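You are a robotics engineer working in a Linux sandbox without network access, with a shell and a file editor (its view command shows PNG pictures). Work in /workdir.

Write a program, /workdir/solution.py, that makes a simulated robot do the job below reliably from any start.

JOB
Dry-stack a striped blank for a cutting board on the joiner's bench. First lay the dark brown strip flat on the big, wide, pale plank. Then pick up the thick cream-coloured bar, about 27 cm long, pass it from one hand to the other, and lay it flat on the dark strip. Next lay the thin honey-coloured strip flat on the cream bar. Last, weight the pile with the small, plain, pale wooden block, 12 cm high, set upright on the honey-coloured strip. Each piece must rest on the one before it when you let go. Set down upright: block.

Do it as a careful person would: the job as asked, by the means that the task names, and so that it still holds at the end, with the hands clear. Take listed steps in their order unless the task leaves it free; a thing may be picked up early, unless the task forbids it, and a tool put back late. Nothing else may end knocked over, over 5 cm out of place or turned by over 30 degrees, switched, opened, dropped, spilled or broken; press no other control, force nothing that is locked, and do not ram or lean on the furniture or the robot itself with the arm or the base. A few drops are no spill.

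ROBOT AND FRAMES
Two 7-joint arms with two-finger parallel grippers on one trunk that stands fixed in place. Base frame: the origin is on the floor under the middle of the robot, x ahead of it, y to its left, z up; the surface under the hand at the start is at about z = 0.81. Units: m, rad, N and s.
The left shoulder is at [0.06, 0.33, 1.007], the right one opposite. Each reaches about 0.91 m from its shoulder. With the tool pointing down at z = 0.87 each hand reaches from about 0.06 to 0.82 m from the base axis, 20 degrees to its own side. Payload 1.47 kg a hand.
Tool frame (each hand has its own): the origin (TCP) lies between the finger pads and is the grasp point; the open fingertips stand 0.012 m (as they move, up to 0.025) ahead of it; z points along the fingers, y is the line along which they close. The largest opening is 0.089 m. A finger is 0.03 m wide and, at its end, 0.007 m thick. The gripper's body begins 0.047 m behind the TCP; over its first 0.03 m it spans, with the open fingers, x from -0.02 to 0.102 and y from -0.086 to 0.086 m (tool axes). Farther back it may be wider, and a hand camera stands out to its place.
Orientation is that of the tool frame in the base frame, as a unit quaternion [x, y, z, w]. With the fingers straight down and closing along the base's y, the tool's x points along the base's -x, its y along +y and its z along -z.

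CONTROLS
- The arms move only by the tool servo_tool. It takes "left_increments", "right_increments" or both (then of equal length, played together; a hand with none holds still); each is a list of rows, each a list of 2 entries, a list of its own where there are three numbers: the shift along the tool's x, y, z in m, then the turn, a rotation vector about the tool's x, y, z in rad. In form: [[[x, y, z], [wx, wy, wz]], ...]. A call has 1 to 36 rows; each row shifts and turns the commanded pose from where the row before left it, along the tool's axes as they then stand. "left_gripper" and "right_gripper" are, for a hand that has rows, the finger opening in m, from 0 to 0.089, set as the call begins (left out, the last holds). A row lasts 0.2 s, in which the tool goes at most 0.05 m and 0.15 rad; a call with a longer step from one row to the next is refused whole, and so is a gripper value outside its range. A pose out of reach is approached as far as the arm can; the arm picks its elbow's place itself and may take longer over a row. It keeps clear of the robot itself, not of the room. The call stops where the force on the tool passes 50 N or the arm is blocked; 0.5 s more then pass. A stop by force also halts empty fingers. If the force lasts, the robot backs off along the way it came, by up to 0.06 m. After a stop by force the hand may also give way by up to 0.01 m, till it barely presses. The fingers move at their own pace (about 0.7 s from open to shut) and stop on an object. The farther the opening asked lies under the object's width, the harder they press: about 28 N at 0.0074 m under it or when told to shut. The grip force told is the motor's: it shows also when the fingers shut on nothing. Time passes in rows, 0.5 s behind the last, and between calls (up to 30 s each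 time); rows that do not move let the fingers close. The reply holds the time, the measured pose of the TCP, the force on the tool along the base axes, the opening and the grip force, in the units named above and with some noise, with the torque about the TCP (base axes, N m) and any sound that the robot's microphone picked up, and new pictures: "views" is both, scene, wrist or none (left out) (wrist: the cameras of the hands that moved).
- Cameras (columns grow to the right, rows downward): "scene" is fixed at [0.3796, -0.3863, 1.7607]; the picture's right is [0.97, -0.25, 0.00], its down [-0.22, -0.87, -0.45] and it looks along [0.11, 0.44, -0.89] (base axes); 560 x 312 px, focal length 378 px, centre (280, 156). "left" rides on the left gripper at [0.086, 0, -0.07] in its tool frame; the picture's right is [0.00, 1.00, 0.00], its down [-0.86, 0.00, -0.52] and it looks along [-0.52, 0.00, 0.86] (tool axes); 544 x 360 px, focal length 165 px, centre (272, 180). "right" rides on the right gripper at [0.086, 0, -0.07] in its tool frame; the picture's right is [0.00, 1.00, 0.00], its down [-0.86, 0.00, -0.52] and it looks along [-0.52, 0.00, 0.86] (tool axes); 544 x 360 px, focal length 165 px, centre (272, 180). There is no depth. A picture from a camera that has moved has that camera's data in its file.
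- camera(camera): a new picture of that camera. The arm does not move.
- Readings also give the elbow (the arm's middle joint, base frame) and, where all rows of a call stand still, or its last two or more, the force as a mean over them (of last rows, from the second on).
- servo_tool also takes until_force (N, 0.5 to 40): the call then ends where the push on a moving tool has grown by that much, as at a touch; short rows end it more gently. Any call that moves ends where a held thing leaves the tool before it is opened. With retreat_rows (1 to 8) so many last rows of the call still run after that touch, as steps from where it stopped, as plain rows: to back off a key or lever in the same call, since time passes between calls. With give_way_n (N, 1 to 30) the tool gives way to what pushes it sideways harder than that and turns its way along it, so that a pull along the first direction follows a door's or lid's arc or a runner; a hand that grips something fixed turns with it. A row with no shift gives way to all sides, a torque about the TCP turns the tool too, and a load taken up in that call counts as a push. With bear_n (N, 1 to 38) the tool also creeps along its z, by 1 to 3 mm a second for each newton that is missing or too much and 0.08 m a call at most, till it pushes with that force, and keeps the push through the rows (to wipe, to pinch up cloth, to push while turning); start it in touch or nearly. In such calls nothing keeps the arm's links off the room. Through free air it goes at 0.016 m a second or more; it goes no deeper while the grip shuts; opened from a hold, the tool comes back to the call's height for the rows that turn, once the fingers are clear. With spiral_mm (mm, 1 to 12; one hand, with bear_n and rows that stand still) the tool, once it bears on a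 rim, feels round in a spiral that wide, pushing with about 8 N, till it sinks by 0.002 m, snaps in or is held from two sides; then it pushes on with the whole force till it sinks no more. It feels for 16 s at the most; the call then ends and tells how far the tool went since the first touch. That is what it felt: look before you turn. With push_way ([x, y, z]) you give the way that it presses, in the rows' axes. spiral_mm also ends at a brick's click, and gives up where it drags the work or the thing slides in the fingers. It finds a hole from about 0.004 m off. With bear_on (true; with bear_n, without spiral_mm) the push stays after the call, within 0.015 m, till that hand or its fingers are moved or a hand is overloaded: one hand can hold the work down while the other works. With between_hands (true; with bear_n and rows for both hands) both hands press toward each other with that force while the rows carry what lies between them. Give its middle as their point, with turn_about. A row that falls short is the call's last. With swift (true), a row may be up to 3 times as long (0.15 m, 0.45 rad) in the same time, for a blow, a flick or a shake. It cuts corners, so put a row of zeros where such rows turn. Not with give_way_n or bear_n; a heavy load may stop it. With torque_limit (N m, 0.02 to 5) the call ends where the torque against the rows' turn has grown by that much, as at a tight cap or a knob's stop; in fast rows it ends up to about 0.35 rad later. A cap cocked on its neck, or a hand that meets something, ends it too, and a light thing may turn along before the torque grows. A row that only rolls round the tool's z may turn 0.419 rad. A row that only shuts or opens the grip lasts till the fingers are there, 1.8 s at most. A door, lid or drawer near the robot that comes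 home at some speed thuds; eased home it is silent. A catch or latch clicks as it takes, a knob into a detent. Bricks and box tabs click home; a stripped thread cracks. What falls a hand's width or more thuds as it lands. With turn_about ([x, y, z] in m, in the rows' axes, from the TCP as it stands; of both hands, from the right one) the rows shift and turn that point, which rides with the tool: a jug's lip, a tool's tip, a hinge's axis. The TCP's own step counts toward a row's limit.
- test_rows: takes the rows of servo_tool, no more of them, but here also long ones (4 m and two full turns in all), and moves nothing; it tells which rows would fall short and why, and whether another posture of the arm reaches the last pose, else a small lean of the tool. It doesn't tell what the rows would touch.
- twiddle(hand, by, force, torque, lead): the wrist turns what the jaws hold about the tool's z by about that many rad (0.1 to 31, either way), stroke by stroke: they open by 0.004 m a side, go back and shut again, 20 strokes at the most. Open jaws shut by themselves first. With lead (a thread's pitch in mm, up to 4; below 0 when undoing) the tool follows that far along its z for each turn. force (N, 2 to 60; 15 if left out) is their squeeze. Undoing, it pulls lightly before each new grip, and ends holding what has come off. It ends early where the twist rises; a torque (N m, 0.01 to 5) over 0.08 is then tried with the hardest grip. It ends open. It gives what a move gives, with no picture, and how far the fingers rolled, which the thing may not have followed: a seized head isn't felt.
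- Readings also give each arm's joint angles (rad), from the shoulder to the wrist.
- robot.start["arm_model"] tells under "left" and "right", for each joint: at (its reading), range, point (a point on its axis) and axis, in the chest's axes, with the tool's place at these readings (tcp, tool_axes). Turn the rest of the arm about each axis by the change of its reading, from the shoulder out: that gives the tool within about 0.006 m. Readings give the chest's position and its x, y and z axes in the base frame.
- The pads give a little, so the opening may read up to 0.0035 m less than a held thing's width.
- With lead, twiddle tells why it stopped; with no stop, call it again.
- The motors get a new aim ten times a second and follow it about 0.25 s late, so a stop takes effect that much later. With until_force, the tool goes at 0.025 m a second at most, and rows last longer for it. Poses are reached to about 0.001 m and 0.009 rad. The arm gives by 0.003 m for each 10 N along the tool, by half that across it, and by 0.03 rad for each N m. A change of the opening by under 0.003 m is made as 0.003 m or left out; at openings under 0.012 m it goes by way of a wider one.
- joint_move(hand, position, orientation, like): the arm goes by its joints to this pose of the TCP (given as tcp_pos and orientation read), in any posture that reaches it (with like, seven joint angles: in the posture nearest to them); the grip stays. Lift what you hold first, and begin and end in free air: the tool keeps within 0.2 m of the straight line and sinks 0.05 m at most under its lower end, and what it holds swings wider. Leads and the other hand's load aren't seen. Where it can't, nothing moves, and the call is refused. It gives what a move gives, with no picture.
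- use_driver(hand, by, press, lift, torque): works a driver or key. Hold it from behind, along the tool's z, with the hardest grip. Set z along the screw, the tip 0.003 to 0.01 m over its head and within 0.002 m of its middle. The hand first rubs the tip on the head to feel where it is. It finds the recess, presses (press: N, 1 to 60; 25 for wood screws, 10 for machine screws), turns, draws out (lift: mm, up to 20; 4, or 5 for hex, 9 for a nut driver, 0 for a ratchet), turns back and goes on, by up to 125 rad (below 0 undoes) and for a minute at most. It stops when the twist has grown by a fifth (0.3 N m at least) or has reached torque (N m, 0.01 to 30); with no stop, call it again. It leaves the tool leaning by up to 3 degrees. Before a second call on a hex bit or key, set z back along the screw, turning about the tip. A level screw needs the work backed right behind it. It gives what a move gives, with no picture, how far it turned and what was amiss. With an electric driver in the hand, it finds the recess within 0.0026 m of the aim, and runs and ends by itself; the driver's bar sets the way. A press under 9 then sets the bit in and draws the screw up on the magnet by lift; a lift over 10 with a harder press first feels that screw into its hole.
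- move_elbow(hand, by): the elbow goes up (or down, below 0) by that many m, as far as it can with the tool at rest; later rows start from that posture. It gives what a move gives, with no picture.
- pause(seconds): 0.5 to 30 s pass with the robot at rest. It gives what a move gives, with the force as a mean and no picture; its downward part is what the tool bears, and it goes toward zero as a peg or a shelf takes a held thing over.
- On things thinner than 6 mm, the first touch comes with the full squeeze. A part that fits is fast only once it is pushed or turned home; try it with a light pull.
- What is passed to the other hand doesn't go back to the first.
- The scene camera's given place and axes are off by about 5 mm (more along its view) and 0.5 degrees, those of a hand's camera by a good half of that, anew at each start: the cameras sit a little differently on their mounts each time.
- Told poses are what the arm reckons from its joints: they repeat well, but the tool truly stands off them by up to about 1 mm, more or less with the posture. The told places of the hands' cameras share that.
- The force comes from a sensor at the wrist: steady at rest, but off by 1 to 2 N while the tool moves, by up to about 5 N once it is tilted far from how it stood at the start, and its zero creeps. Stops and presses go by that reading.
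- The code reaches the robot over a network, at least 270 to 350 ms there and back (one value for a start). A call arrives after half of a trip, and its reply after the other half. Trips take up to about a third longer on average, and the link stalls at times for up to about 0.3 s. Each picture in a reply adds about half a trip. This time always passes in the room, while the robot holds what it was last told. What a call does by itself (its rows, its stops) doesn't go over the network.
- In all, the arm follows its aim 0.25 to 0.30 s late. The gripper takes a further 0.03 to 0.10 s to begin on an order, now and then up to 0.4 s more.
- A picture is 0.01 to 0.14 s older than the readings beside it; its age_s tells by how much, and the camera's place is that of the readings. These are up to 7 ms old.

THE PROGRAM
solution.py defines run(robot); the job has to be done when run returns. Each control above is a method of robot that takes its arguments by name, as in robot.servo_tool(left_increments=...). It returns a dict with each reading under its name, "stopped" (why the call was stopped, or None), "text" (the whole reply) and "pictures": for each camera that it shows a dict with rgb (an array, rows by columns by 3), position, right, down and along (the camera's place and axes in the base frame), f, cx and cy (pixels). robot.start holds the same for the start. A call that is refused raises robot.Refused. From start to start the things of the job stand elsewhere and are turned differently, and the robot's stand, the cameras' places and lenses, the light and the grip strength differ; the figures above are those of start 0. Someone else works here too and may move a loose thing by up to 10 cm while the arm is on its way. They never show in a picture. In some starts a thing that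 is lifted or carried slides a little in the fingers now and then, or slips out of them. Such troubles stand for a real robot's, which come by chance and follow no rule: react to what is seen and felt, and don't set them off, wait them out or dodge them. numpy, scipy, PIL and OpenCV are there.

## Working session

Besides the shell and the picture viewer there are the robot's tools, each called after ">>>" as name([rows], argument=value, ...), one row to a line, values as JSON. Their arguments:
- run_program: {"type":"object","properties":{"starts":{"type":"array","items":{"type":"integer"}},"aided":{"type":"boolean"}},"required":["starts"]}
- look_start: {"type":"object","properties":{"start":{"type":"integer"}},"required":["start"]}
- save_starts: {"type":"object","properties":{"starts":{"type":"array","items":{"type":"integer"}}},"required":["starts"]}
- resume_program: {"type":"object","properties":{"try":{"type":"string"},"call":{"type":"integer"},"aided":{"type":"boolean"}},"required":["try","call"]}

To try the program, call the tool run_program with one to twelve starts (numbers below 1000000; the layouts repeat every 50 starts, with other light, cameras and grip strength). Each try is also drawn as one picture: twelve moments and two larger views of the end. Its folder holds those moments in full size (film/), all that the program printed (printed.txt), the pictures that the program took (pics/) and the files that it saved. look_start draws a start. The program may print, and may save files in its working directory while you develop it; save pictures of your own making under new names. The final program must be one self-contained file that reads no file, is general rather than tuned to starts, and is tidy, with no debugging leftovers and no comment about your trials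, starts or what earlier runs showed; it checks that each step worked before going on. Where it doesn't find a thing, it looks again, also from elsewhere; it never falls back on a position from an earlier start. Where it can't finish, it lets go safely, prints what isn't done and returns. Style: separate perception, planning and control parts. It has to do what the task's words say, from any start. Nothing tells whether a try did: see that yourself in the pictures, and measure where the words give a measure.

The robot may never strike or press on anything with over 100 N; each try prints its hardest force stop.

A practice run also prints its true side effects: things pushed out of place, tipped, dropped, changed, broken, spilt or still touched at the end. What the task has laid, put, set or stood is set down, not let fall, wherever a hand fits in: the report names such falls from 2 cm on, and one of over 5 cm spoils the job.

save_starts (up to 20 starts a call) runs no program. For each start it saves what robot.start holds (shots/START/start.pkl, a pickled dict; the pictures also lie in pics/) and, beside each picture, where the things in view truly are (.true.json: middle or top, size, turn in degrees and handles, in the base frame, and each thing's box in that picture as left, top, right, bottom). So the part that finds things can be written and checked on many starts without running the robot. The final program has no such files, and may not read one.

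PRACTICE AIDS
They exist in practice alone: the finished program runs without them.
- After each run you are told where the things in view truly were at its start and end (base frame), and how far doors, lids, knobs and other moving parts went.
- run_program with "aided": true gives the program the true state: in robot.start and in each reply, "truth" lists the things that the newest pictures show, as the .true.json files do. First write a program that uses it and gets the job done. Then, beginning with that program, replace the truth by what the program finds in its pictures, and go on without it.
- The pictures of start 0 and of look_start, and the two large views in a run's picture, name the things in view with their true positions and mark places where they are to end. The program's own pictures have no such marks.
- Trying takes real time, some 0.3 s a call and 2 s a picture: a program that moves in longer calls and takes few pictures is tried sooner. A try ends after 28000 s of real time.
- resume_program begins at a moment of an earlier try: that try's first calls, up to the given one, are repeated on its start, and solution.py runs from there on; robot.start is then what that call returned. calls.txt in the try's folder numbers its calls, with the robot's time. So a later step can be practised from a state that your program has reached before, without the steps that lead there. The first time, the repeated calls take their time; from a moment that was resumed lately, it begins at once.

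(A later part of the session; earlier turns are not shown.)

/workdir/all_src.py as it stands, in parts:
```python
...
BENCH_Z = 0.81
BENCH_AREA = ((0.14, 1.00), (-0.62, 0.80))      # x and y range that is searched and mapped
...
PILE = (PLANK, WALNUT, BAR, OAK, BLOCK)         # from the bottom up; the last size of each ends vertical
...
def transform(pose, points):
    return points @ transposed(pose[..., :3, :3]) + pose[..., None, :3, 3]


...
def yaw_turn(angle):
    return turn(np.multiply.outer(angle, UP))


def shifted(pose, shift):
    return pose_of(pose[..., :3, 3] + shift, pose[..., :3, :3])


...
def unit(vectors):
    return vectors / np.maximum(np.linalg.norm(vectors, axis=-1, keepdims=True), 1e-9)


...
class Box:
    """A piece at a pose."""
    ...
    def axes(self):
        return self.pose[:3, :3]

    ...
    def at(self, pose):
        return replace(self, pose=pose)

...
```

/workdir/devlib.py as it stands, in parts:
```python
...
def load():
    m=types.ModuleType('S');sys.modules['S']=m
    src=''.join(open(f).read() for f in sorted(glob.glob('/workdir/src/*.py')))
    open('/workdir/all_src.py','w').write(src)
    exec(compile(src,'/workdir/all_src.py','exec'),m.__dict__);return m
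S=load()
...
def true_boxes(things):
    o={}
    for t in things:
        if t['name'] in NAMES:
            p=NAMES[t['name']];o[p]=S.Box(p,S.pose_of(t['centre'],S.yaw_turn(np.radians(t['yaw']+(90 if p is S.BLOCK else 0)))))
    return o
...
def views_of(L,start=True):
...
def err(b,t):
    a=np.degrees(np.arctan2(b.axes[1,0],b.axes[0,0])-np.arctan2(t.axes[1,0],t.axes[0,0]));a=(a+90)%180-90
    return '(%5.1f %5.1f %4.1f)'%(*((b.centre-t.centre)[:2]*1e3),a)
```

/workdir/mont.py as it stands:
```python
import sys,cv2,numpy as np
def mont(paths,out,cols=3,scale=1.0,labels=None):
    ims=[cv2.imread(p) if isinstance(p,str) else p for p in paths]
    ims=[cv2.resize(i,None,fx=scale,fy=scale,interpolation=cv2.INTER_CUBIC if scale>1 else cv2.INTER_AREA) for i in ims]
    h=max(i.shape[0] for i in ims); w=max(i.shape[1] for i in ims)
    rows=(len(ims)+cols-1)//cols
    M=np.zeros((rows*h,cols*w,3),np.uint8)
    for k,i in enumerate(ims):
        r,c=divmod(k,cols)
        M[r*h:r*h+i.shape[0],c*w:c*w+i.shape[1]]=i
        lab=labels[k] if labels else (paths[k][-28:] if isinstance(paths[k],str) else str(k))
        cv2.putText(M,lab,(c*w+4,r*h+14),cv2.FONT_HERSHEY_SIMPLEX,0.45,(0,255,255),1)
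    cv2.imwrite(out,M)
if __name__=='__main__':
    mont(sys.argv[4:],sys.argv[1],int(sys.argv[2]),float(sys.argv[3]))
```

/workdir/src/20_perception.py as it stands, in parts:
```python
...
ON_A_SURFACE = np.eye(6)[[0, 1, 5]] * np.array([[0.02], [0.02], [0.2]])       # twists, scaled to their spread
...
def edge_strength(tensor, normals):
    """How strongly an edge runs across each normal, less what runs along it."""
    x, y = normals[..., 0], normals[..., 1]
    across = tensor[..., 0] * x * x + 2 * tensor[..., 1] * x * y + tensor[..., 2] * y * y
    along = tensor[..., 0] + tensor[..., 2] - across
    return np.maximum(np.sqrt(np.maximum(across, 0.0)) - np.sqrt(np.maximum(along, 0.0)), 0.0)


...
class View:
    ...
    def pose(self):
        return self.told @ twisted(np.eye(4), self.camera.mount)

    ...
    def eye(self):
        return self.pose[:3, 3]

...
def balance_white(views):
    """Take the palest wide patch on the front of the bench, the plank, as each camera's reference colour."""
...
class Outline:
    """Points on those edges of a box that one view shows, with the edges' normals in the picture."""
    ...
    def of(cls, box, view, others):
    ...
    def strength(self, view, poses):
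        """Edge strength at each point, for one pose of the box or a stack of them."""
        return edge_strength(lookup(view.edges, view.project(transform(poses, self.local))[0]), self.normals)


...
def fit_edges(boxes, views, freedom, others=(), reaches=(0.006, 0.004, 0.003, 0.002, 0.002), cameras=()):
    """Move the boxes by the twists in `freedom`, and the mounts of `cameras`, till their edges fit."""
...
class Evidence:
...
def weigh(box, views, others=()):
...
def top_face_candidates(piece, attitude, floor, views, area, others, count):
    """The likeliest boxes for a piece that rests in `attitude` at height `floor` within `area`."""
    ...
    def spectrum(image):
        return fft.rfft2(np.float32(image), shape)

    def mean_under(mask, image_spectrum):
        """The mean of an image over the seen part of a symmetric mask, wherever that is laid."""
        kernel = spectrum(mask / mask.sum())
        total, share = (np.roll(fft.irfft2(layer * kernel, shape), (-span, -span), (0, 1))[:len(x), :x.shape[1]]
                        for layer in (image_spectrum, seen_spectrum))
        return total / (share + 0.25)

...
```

```bash
cd /workdir && cat src/20_perception.py && cat devlib.py t_find.py
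```

```text
# ======================================================================================
# Perception. Pieces are found by the outline and tint of their top face, then fitted by all
# their edges. The same fit corrects the camera mounts. Clutter comes from stereo.
# ======================================================================================

CHANNEL_WEIGHTS = np.float32([1.0, 2.5, 2.5])
ON_A_SURFACE = np.eye(6)[[0, 1, 5]] * np.array([[0.02], [0.02], [0.2]])       # twists, scaled to their spread
IN_ANY_POSE = np.diag([0.02, 0.02, 0.01, 0.1, 0.1, 0.2])
MOUNT_SPREAD = np.diag([0.003, 0.003, 0.005, 0.006, 0.006, 0.006])


def lookup(image, pixels):
    """Bilinear samples of an image at an array of (column, row)."""
    flat = np.clip(pixels, -10, 1e4).astype(np.float32).reshape(-1, 2)
    padded = np.pad(flat, ((0, 256 - len(flat) % 256), (0, 0))).reshape(-1, 256, 2)
    values = cv2.remap(image, padded, None, cv2.INTER_LINEAR).reshape((-1,) + image.shape[2:])
    return values[:len(flat)].reshape(pixels.shape[:-1] + image.shape[2:])


def edge_tensor(colour):
    """Per pixel the xx, xy, yy of the colour gradient, scaled so that any clear edge peaks near one."""
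    dx, dy = (cv2.Sobel(colour * CHANNEL_WEIGHTS, cv2.CV_32F, *order, scale=1 / 8) for order in ((1, 0), (0, 1)))
    tensor = np.dstack([(dx * dx).sum(axis=2), (dx * dy).sum(axis=2), (dy * dy).sum(axis=2)])
    strongest = cv2.dilate(np.sqrt(tensor[..., 0] + tensor[..., 2]), np.ones((5, 5), np.uint8))
    return tensor / (strongest[..., None] + 0.025) ** 2


def edge_strength(tensor, normals):
    """How strongly an edge runs across each normal, less what runs along it."""
    x, y = normals[..., 0], normals[..., 1]
    across = tensor[..., 0] * x * x + 2 * tensor[..., 1] * x * y + tensor[..., 2] * y * y
    along = tensor[..., 0] + tensor[..., 2] - across
    return np.maximum(np.sqrt(np.maximum(across, 0.0)) - np.sqrt(np.maximum(along, 0.0)), 0.0)


class Camera:
    """What is learnt about one hand camera: how it really sits, and how it shows the plank's colour."""

    def __init__(self):
        self.mount = np.zeros(6)
        self.white = np.zeros(3, np.float32)


class View:
    """One picture, with the robot masked out of it."""

    def __init__(self, camera, picture, tool, opening, other_arm):
        self.camera = camera
        self.told = pose_of(picture["position"], Rotation.from_matrix(
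            np.column_stack([picture[axis] for axis in ("right", "down", "along")])).as_matrix())
        self.f, self.middle = picture["f"], np.array([picture["cx"], picture["cy"]]) - 0.5
        logs = np.log(cv2.GaussianBlur(picture["rgb"].astype(np.float32), (0, 0), 0.7) + 4.0)
        self.colour = np.dstack([logs.mean(axis=2), logs[..., 0] - logs[..., 1], logs[..., 1] - logs[..., 2]])
        self.edges = edge_tensor(self.colour)
        self.clear = self._without_robot(tool, opening, other_arm)

    @property
    def pose(self):
        return self.told @ twisted(np.eye(4), self.camera.mount)

    @property
    def eye(self):
        return self.pose[:3, 3]

    def rays(self):
        """Per pixel the way it looks in the base frame, one unit deep."""
        rows, columns = np.indices(self.colour.shape[:2])
        local = np.dstack([(np.dstack([columns, rows]) - self.middle) / self.f, np.ones(rows.shape)])
        return local @ self.pose[:3, :3].T

    def project(self, points):
        pose = self.pose
        local = (points - pose[:3, 3]) @ pose[:3, :3]
        depth = np.maximum(local[..., 2], 1e-3)
        return local[..., :2] / depth[..., None] * self.f + self.middle, depth

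    def shows(self, points, others=()):
        """Whether each point is in the picture, with neither the robot nor another piece before it."""
        seen = lookup(self.clear, self.project(points)[0]) > 0.99
        for box in others:
            seen &= ~box.hides(self.eye, points)
        return seen

    def likeness(self, piece, pixels):
        """How well the colour at these pixels fits the piece, from 0 to 1. Shade deepens every tint."""
        off = lookup(self.colour, pixels) - self.camera.white - np.float32(piece.tint)
        off[..., 1:] += 0.06 * off[..., :1]
        return np.exp(-0.5 * ((off / np.float32(piece.tint_spread)) ** 2).sum(axis=-1))

    def _without_robot(self, tool, opening, other_arm):
        clear = np.zeros(self.colour.shape[:2], np.uint8)
        clear[2:-2, 2:-2] = 1
        gap, ahead = opening / 2, finger_advance(opening)
        blade = [(gap, 0.012), (gap + 0.007, 0.012), (gap, -0.034), (gap + 0.016, -0.030)]
        link = [(gap, -0.034), (gap + 0.020, -0.026), (gap + 0.040, -0.048), (gap + 0.030, -0.066), (0.012, -0.066)]
        parts = [[(x, side * y, z + ahead) for x in (-0.016, 0.016) for y, z in outline]
                 for side in (-1, 1) for outline in (blade, link)]
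        parts.append(list(product((-0.02, 0.02), (-0.045, 0.045), (-0.044, -0.08))))
        for corners in parts:
            pixels = self.project(transform(tool, np.array(corners)))[0]
            cv2.fillConvexPoly(clear, cv2.convexHull(np.round(pixels).astype(np.int32)), 0)
        ways = unit(self.rays()).astype(np.float32)
        for *centre, radius in other_arm:
            towards = centre - self.eye
            clear[ways @ towards.astype(np.float32) > np.sqrt(max(towards @ towards - radius ** 2, 0.0))] = 0
        return cv2.erode(clear, np.ones((9, 9), np.uint8)).astype(np.float32)


def balance_white(views):
    """Take the palest wide patch on the front of the bench, the plank, as each camera's reference colour."""
    x, y = np.meshgrid(np.arange(0.25, 0.62, 0.005), np.arange(-0.2, 0.6, 0.005))
    points = np.dstack([x, y, np.full(x.shape, BENCH_Z + PLANK.size[2])]).reshape(-1, 3)
    for camera in {view.camera for view in views}:
        colours = np.concatenate([lookup(view.colour, view.project(points[view.shows(points)])[0])
                                  for view in views if view.camera is camera])
        camera.white = np.median(colours[colours[:, 0] > np.percentile(colours[:, 0], 65)], axis=0)


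@dataclass
class Outline:
    """Points on those edges of a box that one view shows, with the edges' normals in the picture."""
    local: np.ndarray
    follows: np.ndarray
    normals: np.ndarray

    @classmethod
    def of(cls, box, view, others):
        local, follows = box.edge_points(0.008, margin=0.003)
        eye = (view.eye - box.centre) @ box.axes
        facing = (np.sign(local) * (eye - local) > 0.002) & (np.arange(3) != follows[:, None])
        points = transform(box.pose, local)
        keep = facing.any(axis=1) & view.shows(points, others)
        points, follows = points[keep], follows[keep]
        along = unit(view.project(points + 0.001 * box.axes.T[follows])[0] - view.project(points)[0])
        return cls(local[keep], follows, along[:, ::-1] * (1, -1))

    def strength(self, view, poses):
        """Edge strength at each point, for one pose of the box or a stack of them."""
        return edge_strength(lookup(view.edges, view.project(transform(poses, self.local))[0]), self.normals)


def edge_misses(box, view, others, reach):
    """Where the pictured edges lie off the box's: points, pixel gradients, misses in pixels, weights."""
    outline = Outline.of(box, view, others)
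    points = transform(box.pose, outline.local)
    pixels, depth = view.project(points)
    radius = np.maximum(reach * view.f / depth, 1.5)[:, None]
    offsets = radius * np.linspace(-1.5, 1.5, 25)
    normals = outline.normals[:, None]
    strength = edge_strength(lookup(view.edges, pixels[:, None] + offsets[..., None] * normals), normals)
    peaks = (strength[:, 1:-1] >= strength[:, :-2]) & (strength[:, 1:-1] >= strength[:, 2:])
    merit = np.pad(peaks, ((0, 0), (1, 1))) * strength * np.exp(-(offsets / radius) ** 2)
    best = merit.argmax(axis=1)[:, None]
    around = strength ** 4 * (np.abs(offsets - np.take_along_axis(offsets, best, 1)) < 1.2) + 1e-12
    misses = (around * offsets).sum(axis=1) / around.sum(axis=1)
    slant = ((pixels - view.middle) * outline.normals).sum(axis=1)
    gradients = np.column_stack([view.f * outline.normals, -slant]) / depth[:, None] @ view.pose[:3, :3].T
    return points, gradients, misses, merit.max(axis=1, initial=0.0) ** 2


def fit_edges(boxes, views, freedom, others=(), reaches=(0.006, 0.004, 0.003, 0.002, 0.002), cameras=()):
    """Move the boxes by the twists in `freedom`, and the mounts of `cameras`, till their edges fit."""
    size = len(freedom)
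    shared = len(boxes) * size
    values = np.zeros(shared + 6 * len(cameras))
    fitted = list(boxes)
    for reach in reaches:
        normal, pull = np.eye(len(values)), -values
        for (k, box), view in product(enumerate(fitted), views):
            around = [*others, *fitted[:k], *fitted[k + 1:]]
            points, gradients, misses, weights = edge_misses(box, view, around, reach)
            rows = np.zeros((len(points), len(values)))
            rows[:, k * size:(k + 1) * size] = np.hstack(
                [gradients, np.cross(points - box.centre, gradients)]) @ freedom.T
            if view.camera in cameras:
                first, axes = shared + 6 * cameras.index(view.camera), view.pose[:3, :3]
                rows[:, first:first + 6] = -np.hstack(
                    [gradients @ axes, np.cross(points - view.eye, gradients) @ axes]) @ MOUNT_SPREAD
            normal += 0.5 * (rows.T * weights) @ rows
            pull = pull + 0.5 * (rows.T * weights) @ misses
        values = values + np.linalg.solve(normal, pull)
        fitted = [box.at(twisted(box.pose, values[k * size:(k + 1) * size] @ freedom)) for k, box in enumerate(boxes)]
        for camera, mount in zip(cameras, values[shared:].reshape(-1, 6)):
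            camera.mount = mount @ MOUNT_SPREAD
    return fitted


@dataclass(frozen=True)
class Evidence:
    """How well pictures bear out a box: mean edge strength, fit of tint, share of its top rim in view."""
    edges: float
    tint: float
    seen: float

    @property
    def score(self):
        return self.edges * min(1.0, 0.3 + self.tint) * min(1.0, 0.5 + self.seen)


def weigh(box, views, others=()):
    rim, _ = box.edge_points(0.01)
    rim = rim[rim[:, box.vertical] * box.axes[2, box.vertical] > box.half[box.vertical] * 0.9]
    inside = rim * np.where(np.arange(3) == box.vertical, 1.0, 0.6)
    rim, inside = transform(box.pose, rim), transform(box.pose, inside)
    sums, counts, tints, seen = np.zeros(3), np.zeros(3), [], np.zeros(len(rim), bool)
    for view in views:
        outline = Outline.of(box, view, others)
        sums += np.bincount(outline.follows, outline.strength(view, box.pose), 3)
        counts += np.bincount(outline.follows, minlength=3)
        tints.append(view.likeness(box.piece, view.project(inside[view.shows(inside, others)])[0]))
        seen |= view.shows(rim, others)
    tints, shares = np.concatenate(tints), np.sqrt(counts)       # short edges must not be outvoted by long ones
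    return Evidence(shares @ (sums / (counts + 1)) / (shares.sum() + 1e-9), tints.sum() / (len(tints) + 1), seen.mean())


def vertical_edges(feet, height, views):
    """For each foot point, how strongly the pictures show an upright edge of this height on it."""
    total, looks = 0.0, 3.0
    for view in views:
        way = unit(view.project(feet + height * UP)[0] - view.project(feet)[0])
        for share in (0.2, 0.45, 0.7, 0.9):
            points = feet + share * height * UP
            seen = view.shows(points)
            total = total + seen * edge_strength(lookup(view.edges, view.project(points)[0]), way[..., ::-1] * (1, -1))
            looks = looks + seen
    return total / looks


def top_face_candidates(piece, attitude, floor, views, area, others, count):
    """The likeliest boxes for a piece that rests in `attitude` at height `floor` within `area`."""
    step, headings = 0.004, np.radians(np.arange(0.0, 180.0, 3.0))
    length, width, height = np.abs(attitude) @ piece.size
    x, y = np.meshgrid(*(np.arange(low, high, step) for low, high in area))
    points = np.dstack([x, y, np.full(x.shape, floor + height)])
    tensor, tint, looks = np.zeros(x.shape + (3,), np.float32), np.zeros(x.shape, np.float32), 0.0
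    for view in views:
        pixels, depth = view.project(points)
        weight = (view.shows(points, others) * np.minimum(1.0, 0.3 / depth)).astype(np.float32)
        tensor += weight[..., None] * edge_tensor(lookup(view.colour, pixels))
        tint += weight * view.likeness(piece, pixels)
        looks = looks + weight
    tensor, tint, seen = tensor / (looks[..., None] + 0.5), tint / (looks + 1e-6), np.float32(looks > 0)
    foot = np.dstack([x, y, np.full(x.shape, floor + 0.006)])
    for box in others:
        taken = box.distance(foot) < 0
        tint[taken], seen[taken] = -2.0, 1.0

    span = int(np.hypot(length, width) / 2 / step) + 5
    shape = [fft.next_fast_len(max(size + span, 2 * span + 1), real=True) for size in seen.shape]

    def spectrum(image):
        return fft.rfft2(np.float32(image), shape)

    def mean_under(mask, image_spectrum):
        """The mean of an image over the seen part of a symmetric mask, wherever that is laid."""
        kernel = spectrum(mask / mask.sum())
        total, share = (np.roll(fft.irfft2(layer * kernel, shape), (-span, -span), (0, 1))[:len(x), :x.shape[1]]
                        for layer in (image_spectrum, seen_spectrum))
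        return total / (share + 0.25)

    seen_spectrum, tint_spectrum, halo = spectrum(seen), spectrum(tint), spectrum(np.maximum(tint, 0.0))
    posts = spectrum(vertical_edges(foot, height, views)) if height > 0.05 else None
    offsets = np.dstack(np.meshgrid(*[np.arange(-span, span + 1) * step] * 2))
    scores = []
    for heading in headings:
        along, across = np.float32(yaw_turn(heading).T[:2, :2])
        past_end, past_side = np.abs(offsets @ along) - length / 2, np.abs(offsets @ across) - width / 2
        past = np.maximum(past_end, past_side)
        sides, ends = (np.maximum(1 - np.abs(edge) / step, 0) * (past < step) for edge in (past_side, past_end))
        score = (mean_under(sides, spectrum(edge_strength(tensor, across)))
                 + 0.6 * mean_under(ends, spectrum(edge_strength(tensor, along)))
                 + 0.6 * mean_under(past < -step, tint_spectrum))
        if posts is None:
            score -= 0.3 * mean_under((past > step) & (past < 4 * step), halo)
        else:
            score += 1.5 * mean_under(sides * ends, posts)
        scores.append(score)
    best, heading = np.max(scores, axis=0), headings[np.argmax(scores, axis=0)]
    peaks = np.flatnonzero(best == ndimage.maximum_filter(best, size=7))
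    return [Box(piece, pose_of((x.flat[k], y.flat[k], floor + height / 2), yaw_turn(heading.flat[k]) @ attitude))
            for k in peaks[np.argsort(-best.flat[peaks])[:count]]]


import glob,pickle,importlib,types,sys,numpy as np,cv2
from scipy.spatial.transform import Rotation
def load():
    m=types.ModuleType('S');sys.modules['S']=m
    src=''.join(open(f).read() for f in sorted(glob.glob('/workdir/src/*.py')))
    open('/workdir/all_src.py','w').write(src)
    exec(compile(src,'/workdir/all_src.py','exec'),m.__dict__);return m
S=load()
NAMES={'maple plank':S.PLANK,'walnut strip':S.WALNUT,'maple offcut':S.BAR,'oak strip':S.OAK,'beech block':S.BLOCK}
def true_boxes(things):
    o={}
    for t in things:
        if t['name'] in NAMES:
            p=NAMES[t['name']];o[p]=S.Box(p,S.pose_of(t['centre'],S.yaw_turn(np.radians(t['yaw']+(90 if p is S.BLOCK else 0)))))
    return o
def tool(r,h): return S.pose_of(r[h+'_tcp_pos'],Rotation.from_quat(r[h+'_orientation']).as_matrix())
def views_of(L,start=True):
    st=L[0][1];arms={h:S.Arm(h,st) for h in S.HANDS};cams={h:S.Camera() for h in S.HANDS};V=[]
    for tag,r in L[0 if start else 1:]:
        for h in S.HANDS:
            if h in r.get('pictures',{}):
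                o=S.OTHER[h]
                sp=np.concatenate([arms[o].spheres(np.array(r[o+'_joint angles'])),S.placed_spheres(tool(r,o),S.hand_spheres(r[o+'_opening']))])
                v=S.View(cams[h],r['pictures'][h],tool(r,h),r[h+'_opening'],sp);v.rgb=r['pictures'][h]['rgb'];v.hand=h;V.append(v)
    return V,cams
def draw(v,boxes,k=1.0,mask=True,others=True):
    im=cv2.resize(v.rgb[:,:,::-1].copy(),None,fx=k,fy=k,interpolation=cv2.INTER_CUBIC)
    if mask:
        c,_=cv2.findContours(cv2.resize((v.clear>.5).astype(np.uint8),im.shape[1::-1]),cv2.RETR_LIST,cv2.CHAIN_APPROX_SIMPLE);cv2.drawContours(im,c,-1,(255,100,0),1)
    for b in boxes:
        o=S.Outline.of(b,v,[x for x in boxes if x is not b and x.piece is not b.piece])
        for u in v.project(S.transform(b.pose,o.local))[0]: cv2.circle(im,tuple(np.round(((u+.5)*k-.5)*16).astype(int)),12,(0,255,0),-1,cv2.LINE_AA,4)
    return im
def err(b,t):
    a=np.degrees(np.arctan2(b.axes[1,0],b.axes[0,0])-np.arctan2(t.axes[1,0],t.axes[0,0]));a=(a+90)%180-90
    return '(%5.1f %5.1f %4.1f)'%(*((b.centre-t.centre)[:2]*1e3),a)
from devlib import *
import time
from mont import mont
T=[]
for f in sorted(glob.glob('runs/005_*/log.pkl')):
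    L=pickle.load(open(f,'rb'));tb=true_boxes([t for _,r in L for t in r['truth']])
    t0=time.time();V,cams=views_of(L,False);S.balance_white(V)
    found=[];o=f[9:16]
    for p in S.PILE:
        C=S.top_face_candidates(p,np.eye(3),S.BENCH_Z,V,S.BENCH_AREA,found,4)
        C=[S.fit_edges([c],V,S.ON_A_SURFACE,found,reaches=(.006,.004,.003))[0] for c in C]
        E=[S.weigh(c,V,found) for c in C];k=np.argsort([-e.score for e in E])
        far=[E[j].score for j in k if np.linalg.norm(C[j].centre-tb[p].centre)>0.012]
        found.append(C[k[0]]);o+=f' {err(C[k[0]],tb[p])}#{k[0]} {E[k[0]].score:.2f}/{max(far,default=0):.2f}'
        if p is S.PLANK: found=S.fit_edges(found,V,S.ON_A_SURFACE,reaches=(.012,.01,.008,.007,.006,.005,.004,.003,.002,.002),cameras=list(cams.values()));m0=[c.mount.copy() for c in cams.values()]
    print(o,'%.1fs'%(time.time()-t0));t0=time.time()
    fit=S.fit_edges(found,V,S.ON_A_SURFACE,reaches=(.006,.005,.004,.003,.002,.002,.002),cameras=list(cams.values()))
    print('   cal ',*[err(b,tb[b.piece])+'   %.2f %.2f'%(S.weigh(b,V,[x for x in fit if x is not b]).edges,S.weigh(b,V,[x for x in fit if x is not b]).tint) for b in fit],'dm %.1f'%max(np.abs(c.mount-m)[:3].max()*1e3 for c,m in zip(cams.values(),m0)))
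    pickle.dump(([b.pose for b in fit],[c.mount for c in cams.values()]),open(f.replace('log.pkl','fit.pkl'),'wb'))
    if 'start30' in f or 'start0' in f: T+=[draw(V[i],fit,1.4) for i in (5,11)]
mont(T,'v/a.png',2,1)
```

View /workdir/v/a.png

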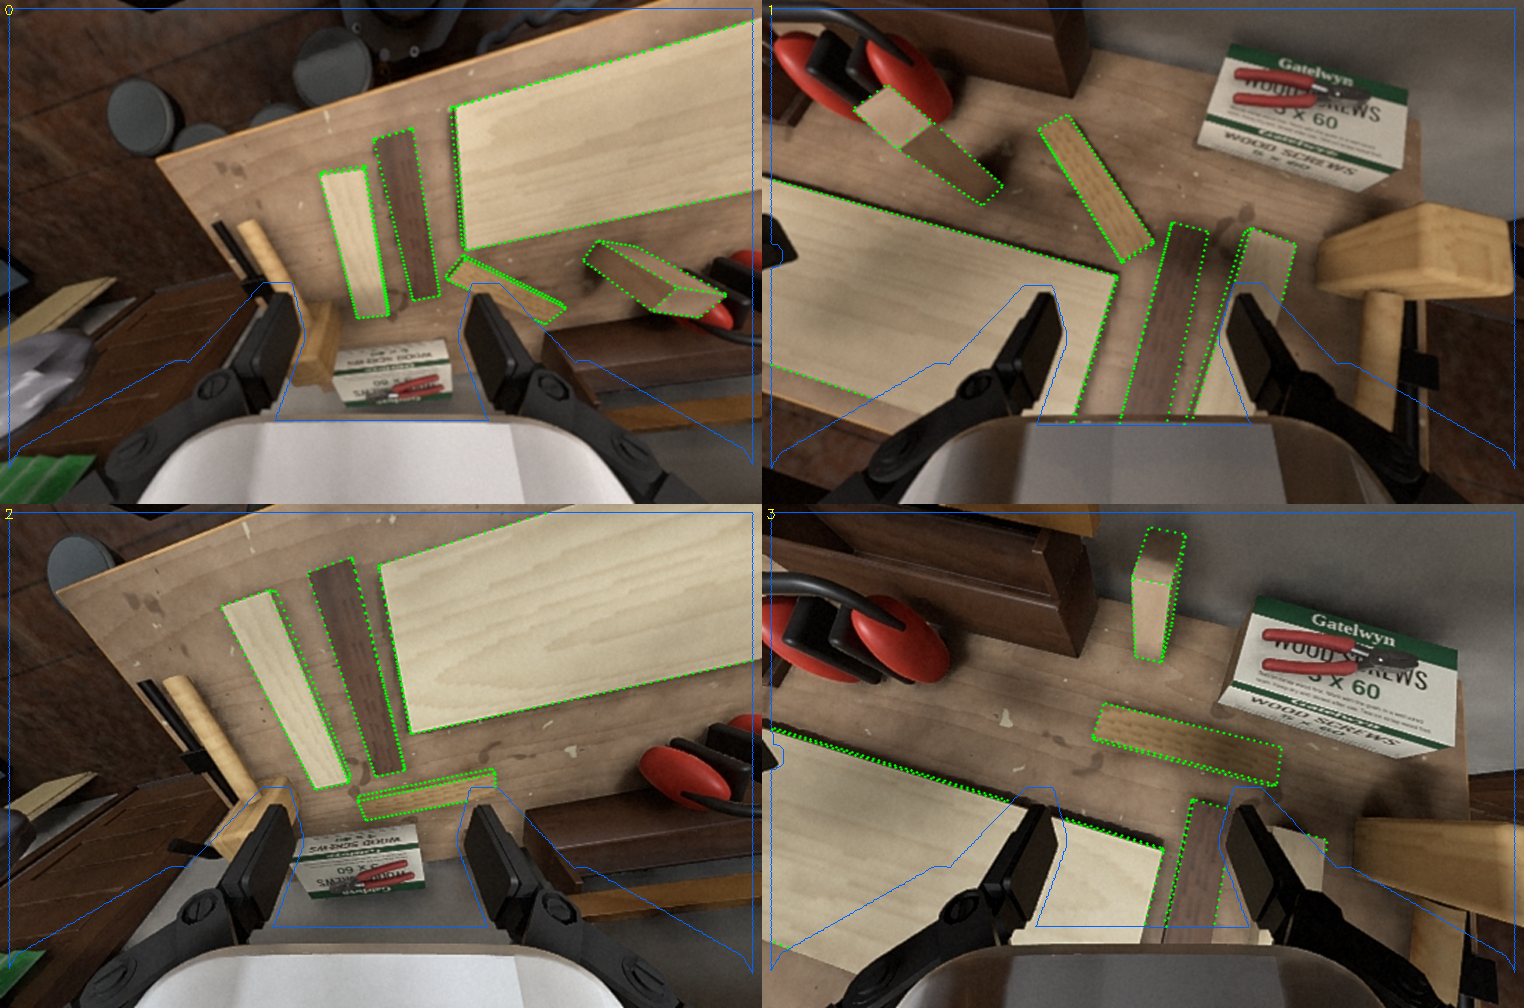

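```bash
cd /workdir && cat explib.py fake0.py mont.py; tail -25 solution.py; ls runs
```

```text
import numpy as np, pickle
from scipy.spatial.transform import Rotation as Rot
LOG=[]
def tool(yaw=0,tilt=0,spin=0):
    # fingers lean by tilt towards azimuth yaw; spin 0: camera underneath, 180: on top
    R0=np.diag([-1.,1,-1])
    return Rot.from_euler('z',yaw,degrees=True).as_matrix()@R0@Rot.from_euler('y',-tilt,degrees=True).as_matrix()@Rot.from_euler('z',-spin,degrees=True).as_matrix()
def zero_model(m,chest):
    P=np.array(m['point'],float)+chest;A=np.array(m['axis'],float);A/=np.linalg.norm(A,axis=1)[:,None]
    tcp=np.array(m['tcp'])+chest;T=np.array(m['tool_axes'],float).T
    for j in range(6,-1,-1):
        R=Rot.from_rotvec(-A[j]*m['at'][j]).as_matrix()
        for k in range(j+1,7): P[k]=P[j]+R@(P[k]-P[j]);A[k]=R@A[k]
        tcp=P[j]+R@(tcp-P[j]);T=R@T
    return P,A,tcp,T
def fk(Z,q):
    P,A,tcp,T=Z;R=np.eye(3);t=np.zeros(3);out=[]
    Rs=Rot.from_rotvec(A*np.array(q)[:,None]).as_matrix()
    for j in range(7):
        Rj=Rs[j]
        t=t+R@(P[j]-Rj@P[j]);R=R@Rj;out.append((R,t))
    return out,R@tcp+t,R@T
def jac(Z,q):
    F,p,R=fk(Z,q);J=np.zeros((6,7))
    for j,(Rj,t) in enumerate(F):
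        a=Rj@Z[1][j];J[:3,j]=np.cross(a,p-(Rj@Z[0][j]+t));J[3:,j]=a
    return J,p,R
def ik(Z,q,p1,R1,n=8,W=np.ones(7)):
    q=np.array(q,float)
    for i in range(n):
        J,p,R=jac(Z,q);e=np.r_[p1-p,Rot.from_matrix(R1@R.T).as_rotvec()]
        if np.abs(e).max()<1e-5:break
        Jw=J/W
        q+=Jw.T@np.linalg.solve(J@Jw.T+1e-5*np.eye(6),e)
    return q,np.abs(e).max()
SPH=[(2,(0.0525,0.0,0.293),0.06),(3,(0.0525,-0.05,0.293),0.05),(3,(-0.025,-0.02,0.34),0.055),(3,(-0.025,0,0.41),0.048),(3,(-0.025,0,0.47),0.046),
(4,(-0.025,0.025,0.51),0.043),(4,(-0.025,0.055,0.555),0.036),(4,(-0.025,0.06,0.595),0.036),(4,(-0.025,0.05,0.6355),0.042),
(5,(-0.025,-0.02,0.6355),0.045),(5,(-0.101,0,0.625),0.048),(5,(-0.101,0,0.675),0.042),(5,(-0.101,0,0.72),0.04)]
def spheres(Z,q,h):
    F,p,R=fk(Z,q);s=1 if h=='left' else -1
    C=[F[l][0]@(Z[0][0]+np.array(c)*[1,s,1])+F[l][1] for l,c,r in SPH];r=[r for l,c,r in SPH]
    for c,rr in (((0.086,0,-0.07),0.025),((0,0.05,-0.07),0.035),((0,-0.05,-0.07),0.035),((0,0,-0.12),0.04),((-0.05,0,-0.12),0.03),((0,0.045,0),0.015),((0,-0.045,0),0.015)):
        C.append(p+R@np.array(c));r.append(rr)
    return np.array(C),np.array(r)
class B:
    def __init__(s,robot):
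        s.r=robot; s.last=robot.start; LOG.append(('start',robot.start))
        s.Z={h:zero_model(robot.start['arm_model'][h],np.array(robot.start['chest position'])) for h in ('left','right')}
    def pose(s,h): return np.array(s.last[h+'_tcp_pos']),Rot.from_quat(s.last[h+'_orientation']).as_matrix()
    def rows(s,p0,R0,p1,R1,ds=0.04,da=0.13):
        w=Rot.from_matrix(R0.T@R1).as_rotvec()
        n=max(1,int(np.ceil(max(np.linalg.norm(p1-p0)/ds,np.linalg.norm(w)/da))))
        out=[];R=R0
        for i in range(n):
            out.append([(R.T@(p1-p0)/n).tolist(),(w/n).tolist()]); R=R@Rot.from_rotvec(w/n).as_matrix()
        return out
    def safe(s,h,p1,R1,xr=0.58,zlow=0.9):
        p,R=s.pose(h);q=s.last[h+'_joint angles']
        for a,w in s.rows(p,R,p1,R1):
            p=p+R@a;R=R@Rot.from_rotvec(w).as_matrix()
            q,e=ik(s.Z[h],q,p,R)
            C,r=spheres(s.Z[h],q,h)
            if e>1e-3 or abs(q[6])>3.0 or q[5]>3.0 or q[3]<0.3 or q[3]>3: return False
            if ((C[:,0]+r>xr)&(C[:,2]+r>1.14)).any() or (C[:,2]-r<zlow).any(): return False
        return True
    def go(s,h,p,R=None,tag='',ds=0.04,check=True,xr=0.58,quiet=False,**kw):
        p0,R0=s.pose(h); p=np.array(p,float); R=R0 if R is None else R
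        if check and not s.safe(h,p,R,xr):
            if not quiet: print(tag,'unsafe')
            return
        rows=s.rows(p0,R0,p,R,ds)
        s.last=r=s.r.servo_tool(**{h+'_increments':rows},**kw); r['rows']=(h,rows); LOG.append((tag,r))
        p1,R1=s.pose(h)
        if not quiet or r['stopped']: print(tag,h,'t',r['time_s'],'err mm',np.round((p1-p)*1e3,1),'rot',round(Rot.from_matrix(R1.T@R).magnitude(),4),r['stopped'],r[h+'_joint angles'],r[h+'_contact_force'])
        return r
    def save(s): pickle.dump(LOG,open('log.pkl','wb'))
import pickle,numpy as np
from explib import *
import solution
class F:
    def __init__(s,n):
        s.start=pickle.load(open(f'shots/{n}/start.pkl','rb'));s.st=dict(s.start)
        s.Z={h:zero_model(s.start['arm_model'][h],np.array(s.start['chest position'])) for h in ('left','right')}
    def servo_tool(s,**k):
        st=dict(s.st)
        for h in ('left','right'):
            q=st[h+'_joint angles'];_,p,R=fk(s.Z[h],q)
            for a,w in k.get(h+'_increments',[]):
                p=p+R@a;R=R@Rot.from_rotvec(w).as_matrix();q,e=ik(s.Z[h],q,p,R)
            st[h+'_joint angles']=q;st[h+'_tcp_pos']=p;st[h+'_orientation']=Rot.from_matrix(R).as_quat()
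        s.st=st;return st
for n in range(0,40,3):
    f=F(n);solution.run(f);print(np.round(f.st['left_joint angles'],2),np.round(f.st['right_joint angles'],2))
import sys,cv2,numpy as np
def mont(paths,out,cols=3,scale=1.0,labels=None):
    ims=[cv2.imread(p) if isinstance(p,str) else p for p in paths]
    ims=[cv2.resize(i,None,fx=scale,fy=scale,interpolation=cv2.INTER_CUBIC if scale>1 else cv2.INTER_AREA) for i in ims]
    h=max(i.shape[0] for i in ims); w=max(i.shape[1] for i in ims)
    rows=(len(ims)+cols-1)//cols
    M=np.zeros((rows*h,cols*w,3),np.uint8)
    for k,i in enumerate(ims):
        r,c=divmod(k,cols)
        M[r*h:r*h+i.shape[0],c*w:c*w+i.shape[1]]=i
        lab=labels[k] if labels else (paths[k][-28:] if isinstance(paths[k],str) else str(k))
        cv2.putText(M,lab,(c*w+4,r*h+14),cv2.FONT_HERSHEY_SIMPLEX,0.45,(0,255,255),1)
    cv2.imwrite(out,M)
if __name__=='__main__':
    mont(sys.argv[4:],sys.argv[1],int(sys.argv[2]),float(sys.argv[3]))
        p1,R1=s.pose(h)
        if not quiet or r['stopped']: print(tag,h,'t',r['time_s'],'err mm',np.round((p1-p)*1e3,1),'rot',round(Rot.from_matrix(R1.T@R).magnitude(),4),r['stopped'],r[h+'_joint angles'],r[h+'_contact_force'])
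        return r
    def save(s): pickle.dump(LOG,open('log.pkl','wb'))
def both(b,robot,pl,Rl,pr,Rr,tag,**kw):
    A={}
    n=1
    for h,p,R in (('left',pl,Rl),('right',pr,Rr)):
        assert b.safe(h,np.array(p),R,0.585),(tag,h)
        n=max(n,len(b.rows(*b.pose(h),np.array(p),R)))
    for h,p,R in (('left',pl,Rl),('right',pr,Rr)):
        p0,R0=b.pose(h);w=Rot.from_matrix(R0.T@R).as_rotvec();rows=[];Rk=R0
        for i in range(n):
            rows.append([(Rk.T@(np.array(p)-p0)/n).tolist(),(w/n).tolist()]);Rk=Rk@Rot.from_rotvec(w/n).as_matrix()
        A[h+'_increments']=rows
    b.last=r=robot.servo_tool(**A,**kw);LOG.append((tag,r))
    if r['stopped']: print(tag,r['stopped'])
def run(robot):
    b=B(robot)
    for l,r in (([0.40,0.27,1.10],[0.40,-0.27,1.10]),([0.47,0.26,1.09],[0.47,-0.26,1.09]),([0.45,0.19,1.07],[0.45,-0.19,1.07])):
        both(b,robot,l,tool(0,0,15),r,tool(0,0,-15),'a',views='wrist')
    both(b,robot,[0.45,0.22,1.04],tool(-12,20,105),[0.45,-0.21,1.04],tool(12,20,-105),'m')
    for l,r in (([0.50,0.20,1.04],[0.50,-0.20,1.04]),([0.55,0.19,1.0],[0.55,-0.19,1.0]),([0.54,0.13,1.0],[0.54,-0.13,1.0])):
        both(b,robot,l,tool(-15,45,180),r,tool(15,45,180),'b',views='wrist')
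    b.save()
003_start2
004_start35
005_start0
005_start10
005_start15
005_start2
005_start21
005_start25
005_start27
005_start28
005_start30
005_start38
005_start5
005_start7
```

```bash
cd /workdir && python3 - <<'E'
s=open('src/20_perception.py').read()
s=s.replace('''        score = (mean_under(sides, spectrum(edge_strength(tensor, across)))
                 + 0.6 * mean_under(ends, spectrum(edge_strength(tensor, along)))
                 + 0.6 * mean_under(past < -step, tint_spectrum))
        if posts is None:
            score -= 0.3 * mean_under((past > step) & (past < 4 * step), halo)
        else:
            score += 1.5 * mean_under(sides * ends, posts)
        scores.append(score)
''','''        score = (mean_under(sides, spectrum(edge_strength(tensor, across)))
                 + 0.6 * mean_under(ends, spectrum(edge_strength(tensor, along))))
        if posts is None:
            score -= 0.3 * mean_under((past > step) & (past < 4 * step), halo)
        else:
            score += 1.5 * mean_under(sides * ends, posts)
        fill = mean_under(past < -step, tint_spectrum)
        scores.append(score * np.clip(0.3 + 2 * fill, 0.0, 1.0) + 0.6 * fill)
''')
s=s.rstrip()+'''


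def slide_lengthwise(box, views, others):
    """The long edges don't fix a box along its length: put it where its end edges show best."""
    shifts = np.arange(-0.03, 0.0301, 0.001)
    poses = shifted(box.pose, shifts[:, None] * box.axes[:, np.argmax(box.half)])
    total = -np.abs(shifts)
    for view in views:
        outline = Outline.of(box, view, others)
        total += outline.strength(view, poses)[:, outline.follows != np.argmax(box.half)].sum(axis=1)
    return box.at(poses[np.argmax(total)])


def refine(box, views, others, freedom=ON_A_SURFACE):
    box, = fit_edges([box], views, freedom, others, reaches=(0.006, 0.004, 0.003))
    if box.vertical != np.argmax(box.half):
        box = slide_lengthwise(box, views, others)
    return fit_edges([box], views, freedom, others, reaches=(0.003, 0.002, 0.002))[0]


def best_of(boxes, views, others):
    """The box that the pictures bear out best, and its evidence."""
    return max(((box, weigh(box, views, others)) for box in boxes), key=lambda pair: pair[1].score)


def search(piece, views, others, area=BENCH_AREA, attitude=np.eye(3), floor=BENCH_Z, count=5):
    candidates = top_face_candidates(piece, attitude, floor, views, area, others, count)
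    return best_of([refine(box, views, others) for box in candidates], views, others)


def find_pieces(views, cameras):
    """Search the bench for all pieces, the plainest first; each one found sharpens the camera mounts."""
    balance_white(views)
    found = []
    for piece in PILE:
        box, evidence = search(piece, views, found)
        reaches = (0.006, 0.005, 0.004, 0.003, 0.002, 0.002)
        found = fit_edges([*found, box], views, ON_A_SURFACE, cameras=cameras,
                          reaches=reaches if found else (0.012, 0.010, 0.008, 0.007, *reaches))
    found = [refine(box, views, [other for other in found if other is not box]) for box in found]
    return fit_edges(found, views, ON_A_SURFACE, cameras=cameras, reaches=(0.003, 0.002, 0.002))


'''
open('src/20_perception.py','w').write(s)
E
cat > t_find.py <<'E'
from devlib import *
import time
for f in sorted(glob.glob(sys.argv[1] if len(sys.argv)>1 else 'runs/005_*/log.pkl')):
    L=pickle.load(open(f,'rb'));tb=true_boxes([t for _,r in L for t in r['truth']])
    t0=time.time();V,cams=views_of(L,False)
    fit=S.find_pieces(V,list(cams.values()))
    print(f[9:16],*[err(b,tb[b.piece])+' %.2f %.2f'%(S.weigh(b,V,[x for x in fit if x is not b]).edges,S.weigh(b,V,[x for x in fit if x is not b]).tint) for b in fit],'%.1fs'%(time.time()-t0))
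    pickle.dump(([b.pose for b in fit],[c.mount for c in cams.values()],[c.white for c in cams.values()]),open(f.replace('log.pkl','fit.pkl'),'wb'))
E
export OMP_NUM_THREADS=1; python3 t_find.py
```

```text
start0/ ( -0.5  -0.3 -0.0) 0.59 0.91 ( -0.5  -0.6  0.0) 0.51 0.71 ( -0.7  -0.7  0.3) 0.56 0.83 ( -1.0  -0.7 -0.1) 0.49 0.92 ( -1.6   0.6  1.3) 0.31 0.94 18.5s
start10 (  1.3  -0.3  0.1) 0.58 0.93 (  1.6  -0.9 -0.0) 0.38 0.59 (  1.8  -2.1 -0.1) 0.43 0.92 (  0.9   0.6 -0.2) 0.48 0.92 (  1.9  -0.1  0.6) 0.33 0.96 18.1s
start15 ( -0.5  -1.2  0.0) 0.64 0.89 ( -0.5  -0.5 -0.1) 0.49 0.69 ( -0.4  -0.5  0.1) 0.58 0.94 ( -1.6  -0.2  0.4) 0.45 0.92 ( -1.2  -0.4  0.8) 0.38 0.90 16.2s
start2/ (  1.7   0.7 -0.5) 0.62 0.93 ( -0.1   0.6 -0.3) 0.49 0.66 ( -0.1   0.7 -0.2) 0.53 0.91 ( -0.4   0.0 -0.2) 0.46 0.88 (  1.7   0.1 -0.4) 0.46 0.94 17.4s
start21 (  0.4   0.2  0.1) 0.59 0.92 (  0.8   0.2 -0.1) 0.49 0.72 (  0.8   0.6 -0.0) 0.51 0.87 (  0.1   0.3  0.3) 0.50 0.93 ( -0.0   1.0  1.6) 0.46 0.96 16.4s
start25 (  3.8  -0.4  0.5) 0.47 0.94 (  1.6  -0.4  0.1) 0.47 0.63 (  0.4   0.2  0.0) 0.48 0.90 (  0.2  -0.1 -0.2) 0.37 0.93 ( -1.3  -1.3  0.1) 0.35 0.94 18.1s
start27 (  0.8  -1.8  0.1) 0.57 0.91 (  0.6  -0.8 -0.0) 0.41 0.53 (  0.5  -1.4 -0.3) 0.50 0.88 (  0.3  -0.1 -0.2) 0.47 0.81 (  0.4   0.4  0.8) 0.38 0.90 19.8s
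start28 (  0.6  -1.0  0.1) 0.54 0.94 (  0.3  -0.4  0.2) 0.43 0.64 (  0.7  -0.5  0.5) 0.39 0.94 (  0.2   0.4  0.2) 0.49 0.90 ( -1.8  -0.3  0.6) 0.35 0.91 21.0s
start30 (  0.5   0.8  0.2) 0.61 0.92 (  2.0   1.7  0.1) 0.49 0.70 (  2.2   1.7  0.1) 0.51 0.94 (  1.2   2.1  0.6) 0.42 0.87 (  1.1   1.9 -0.1) 0.47 0.73 21.0s
start38 (  1.4  -0.0 -0.0) 0.56 0.91 (  0.2   0.1 -0.3) 0.44 0.70 ( -0.1   0.1 -0.2) 0.48 0.86 (  0.1  -0.9 -0.3) 0.44 0.91 (  0.7  -1.2 -0.7) 0.48 0.95 25.1s
start5/ (  1.7   0.2 -0.3) 0.54 0.90 (  0.4   0.5 -0.4) 0.38 0.74 ( -0.5   0.4 -0.2) 0.44 0.77 ( -0.9  -1.1 -0.0) 0.43 0.92 ( -1.1  -1.3 -0.0) 0.35 0.93 23.6s
start7/ ( -1.7  -1.4 -0.0) 0.45 0.92 (  0.0  -0.5  0.3) 0.33 0.64 (  0.2  -0.2  0.1) 0.41 0.86 ( -0.7   0.1  0.3) 0.40 0.76 ( -1.5   0.3 -0.5) 0.33 0.87 21.3s
```

```bash
cd /workdir && cat >> devlib.py <<'E'

def fitted(n,pat='runs/005_start%d'):
    L=pickle.load(open(pat%n+'/log.pkl','rb'));V,cams=views_of(L,False)
    P,M,W=pickle.load(open(pat%n+'/fit.pkl','rb'))
    for c,m,w in zip(cams.values(),M,W): c.mount=m;c.white=w
    return L,V,[S.Box(p,x) for p,x in zip(S.PILE,P)]
E
cat > t_st.py <<'E'
from devlib import *
from mont import mont
from scipy import ndimage
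import time
BZ=S.BENCH_Z
def homography(v,z):
    P=v.pose;K=np.array([[v.f,0,v.middle[0]],[0,v.f,v.middle[1]],[0,0,1]])
    return K@P[:3,:3].T@np.column_stack([[1,0,0],[0,1,0],np.array([0,0,z])-P[:3,3]])
def heights(v,partners,levels):
    h,w=v.clear.shape
    costs=[]
    for z in levels:
        Hi=np.linalg.inv(homography(v,z));tot=0;n=0
        for p in partners:
            H=homography(p,z)@Hi
            im=cv2.warpPerspective(p.tex,H,(w,h),flags=cv2.INTER_LINEAR|cv2.WARP_INVERSE_MAP)
            ok=im[...,3]*v.clear
            d=cv2.transform(cv2.absdiff(im,v.tex),np.float32([[1,2,2,0]]))
            tot=tot+np.minimum(d,0.3)*ok;n=n+ok
        tot=cv2.blur(tot,(9,9));n=cv2.blur(n,(9,9))
        costs.append(((tot+0.05*0.3)/(n+0.3))[::2,::2])
    C=np.array(costs);k=C.argmin(0);best=C.min(0)
    away=np.abs(levels[:,None,None]-levels[k])>0.025
    second=np.where(away,C,9).min(0)
    return levels[k],best,second
T=[]
for n in map(int,sys.argv[1:]):
    L,V,B=fitted(n);t0=time.time()
    for v in V: v.tex=np.dstack([v.colour,v.clear])
    levels=np.arange(BZ-0.016,BZ+0.21,0.008)
    PT=[]
    for i,v in enumerate(V):
        partners=[p for p in V if p is not v and p.camera is v.camera and p.pose[:3,2]@v.pose[:3,2]>0.9]
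        z,b,s=heights(v,partners,levels)
        rays=v.rays()[::2,::2];pts=v.eye+rays*((z-v.eye[2])/np.minimum(rays[...,2],-1e-3))[...,None]
        good=(b<0.7*s)&(s-b>0.008)&(v.clear[::2,::2]>0)&(S.unit(rays)[...,2]<-0.25)&(z<levels[-1])
        PT.append(pts[good])
        if i in (5,11) and len(sys.argv)==2:
            T+=[v.rgb[...,::-1].copy(),cv2.resize(cv2.applyColorMap(np.uint8(np.clip((z-BZ)/0.2*255,0,255)),cv2.COLORMAP_JET)*good[...,None].astype(np.uint8),None,fx=2,fy=2,interpolation=cv2.INTER_NEAREST)]
    print(time.time()-t0)
    step=0.01;lo=np.array([0.14,-0.62,BZ-0.02]);shape=(86,142,25)
    votes=np.zeros(shape)
    for P in PT:
        idx=np.floor((P-lo)/step).astype(int);idx=idx[((idx>=0)&(idx<shape)).all(1)]
        g=np.zeros(shape,bool);g[tuple(idx.T)]=1
        votes+=ndimage.maximum_filter(g,(3,3,3))*0.5+g*0.5
    occ=votes>=2.5
    Hm=(occ*(lo[2]+step*(np.arange(shape[2])+.5))).max(2)
    im=cv2.applyColorMap(np.uint8(np.clip((Hm-BZ)/0.2*255,0,255)),cv2.COLORMAP_JET)*(Hm>0)[...,None].astype(np.uint8)
    im=cv2.resize(im,None,fx=4,fy=4,interpolation=cv2.INTER_NEAREST)
    seen={t['name']:t for _,r in L for t in r['truth']}
    for t in seen.values():
        if 'size' not in t or t['centre'][2]>1.1 or t['centre'][2]<0.8: continue
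        c=np.array([[a*t['size'][0]/2,b*t['size'][1]/2,0] for a,b in ((-1,-1),(-1,1),(1,1),(1,-1))])@S.yaw_turn(np.radians(t['yaw'])).T+t['centre']
        cv2.polylines(im,[np.int32((c-lo)[:,[1,0]]/step*4)],True,(255,255,255),1)
    T.append(np.ascontiguousarray(im[::-1,::-1]))
mont(T,'v/a.png',2 if len(sys.argv)==2 else 3,1)
E
python3 t_st.py 30
```

```text
18.002551078796387
```

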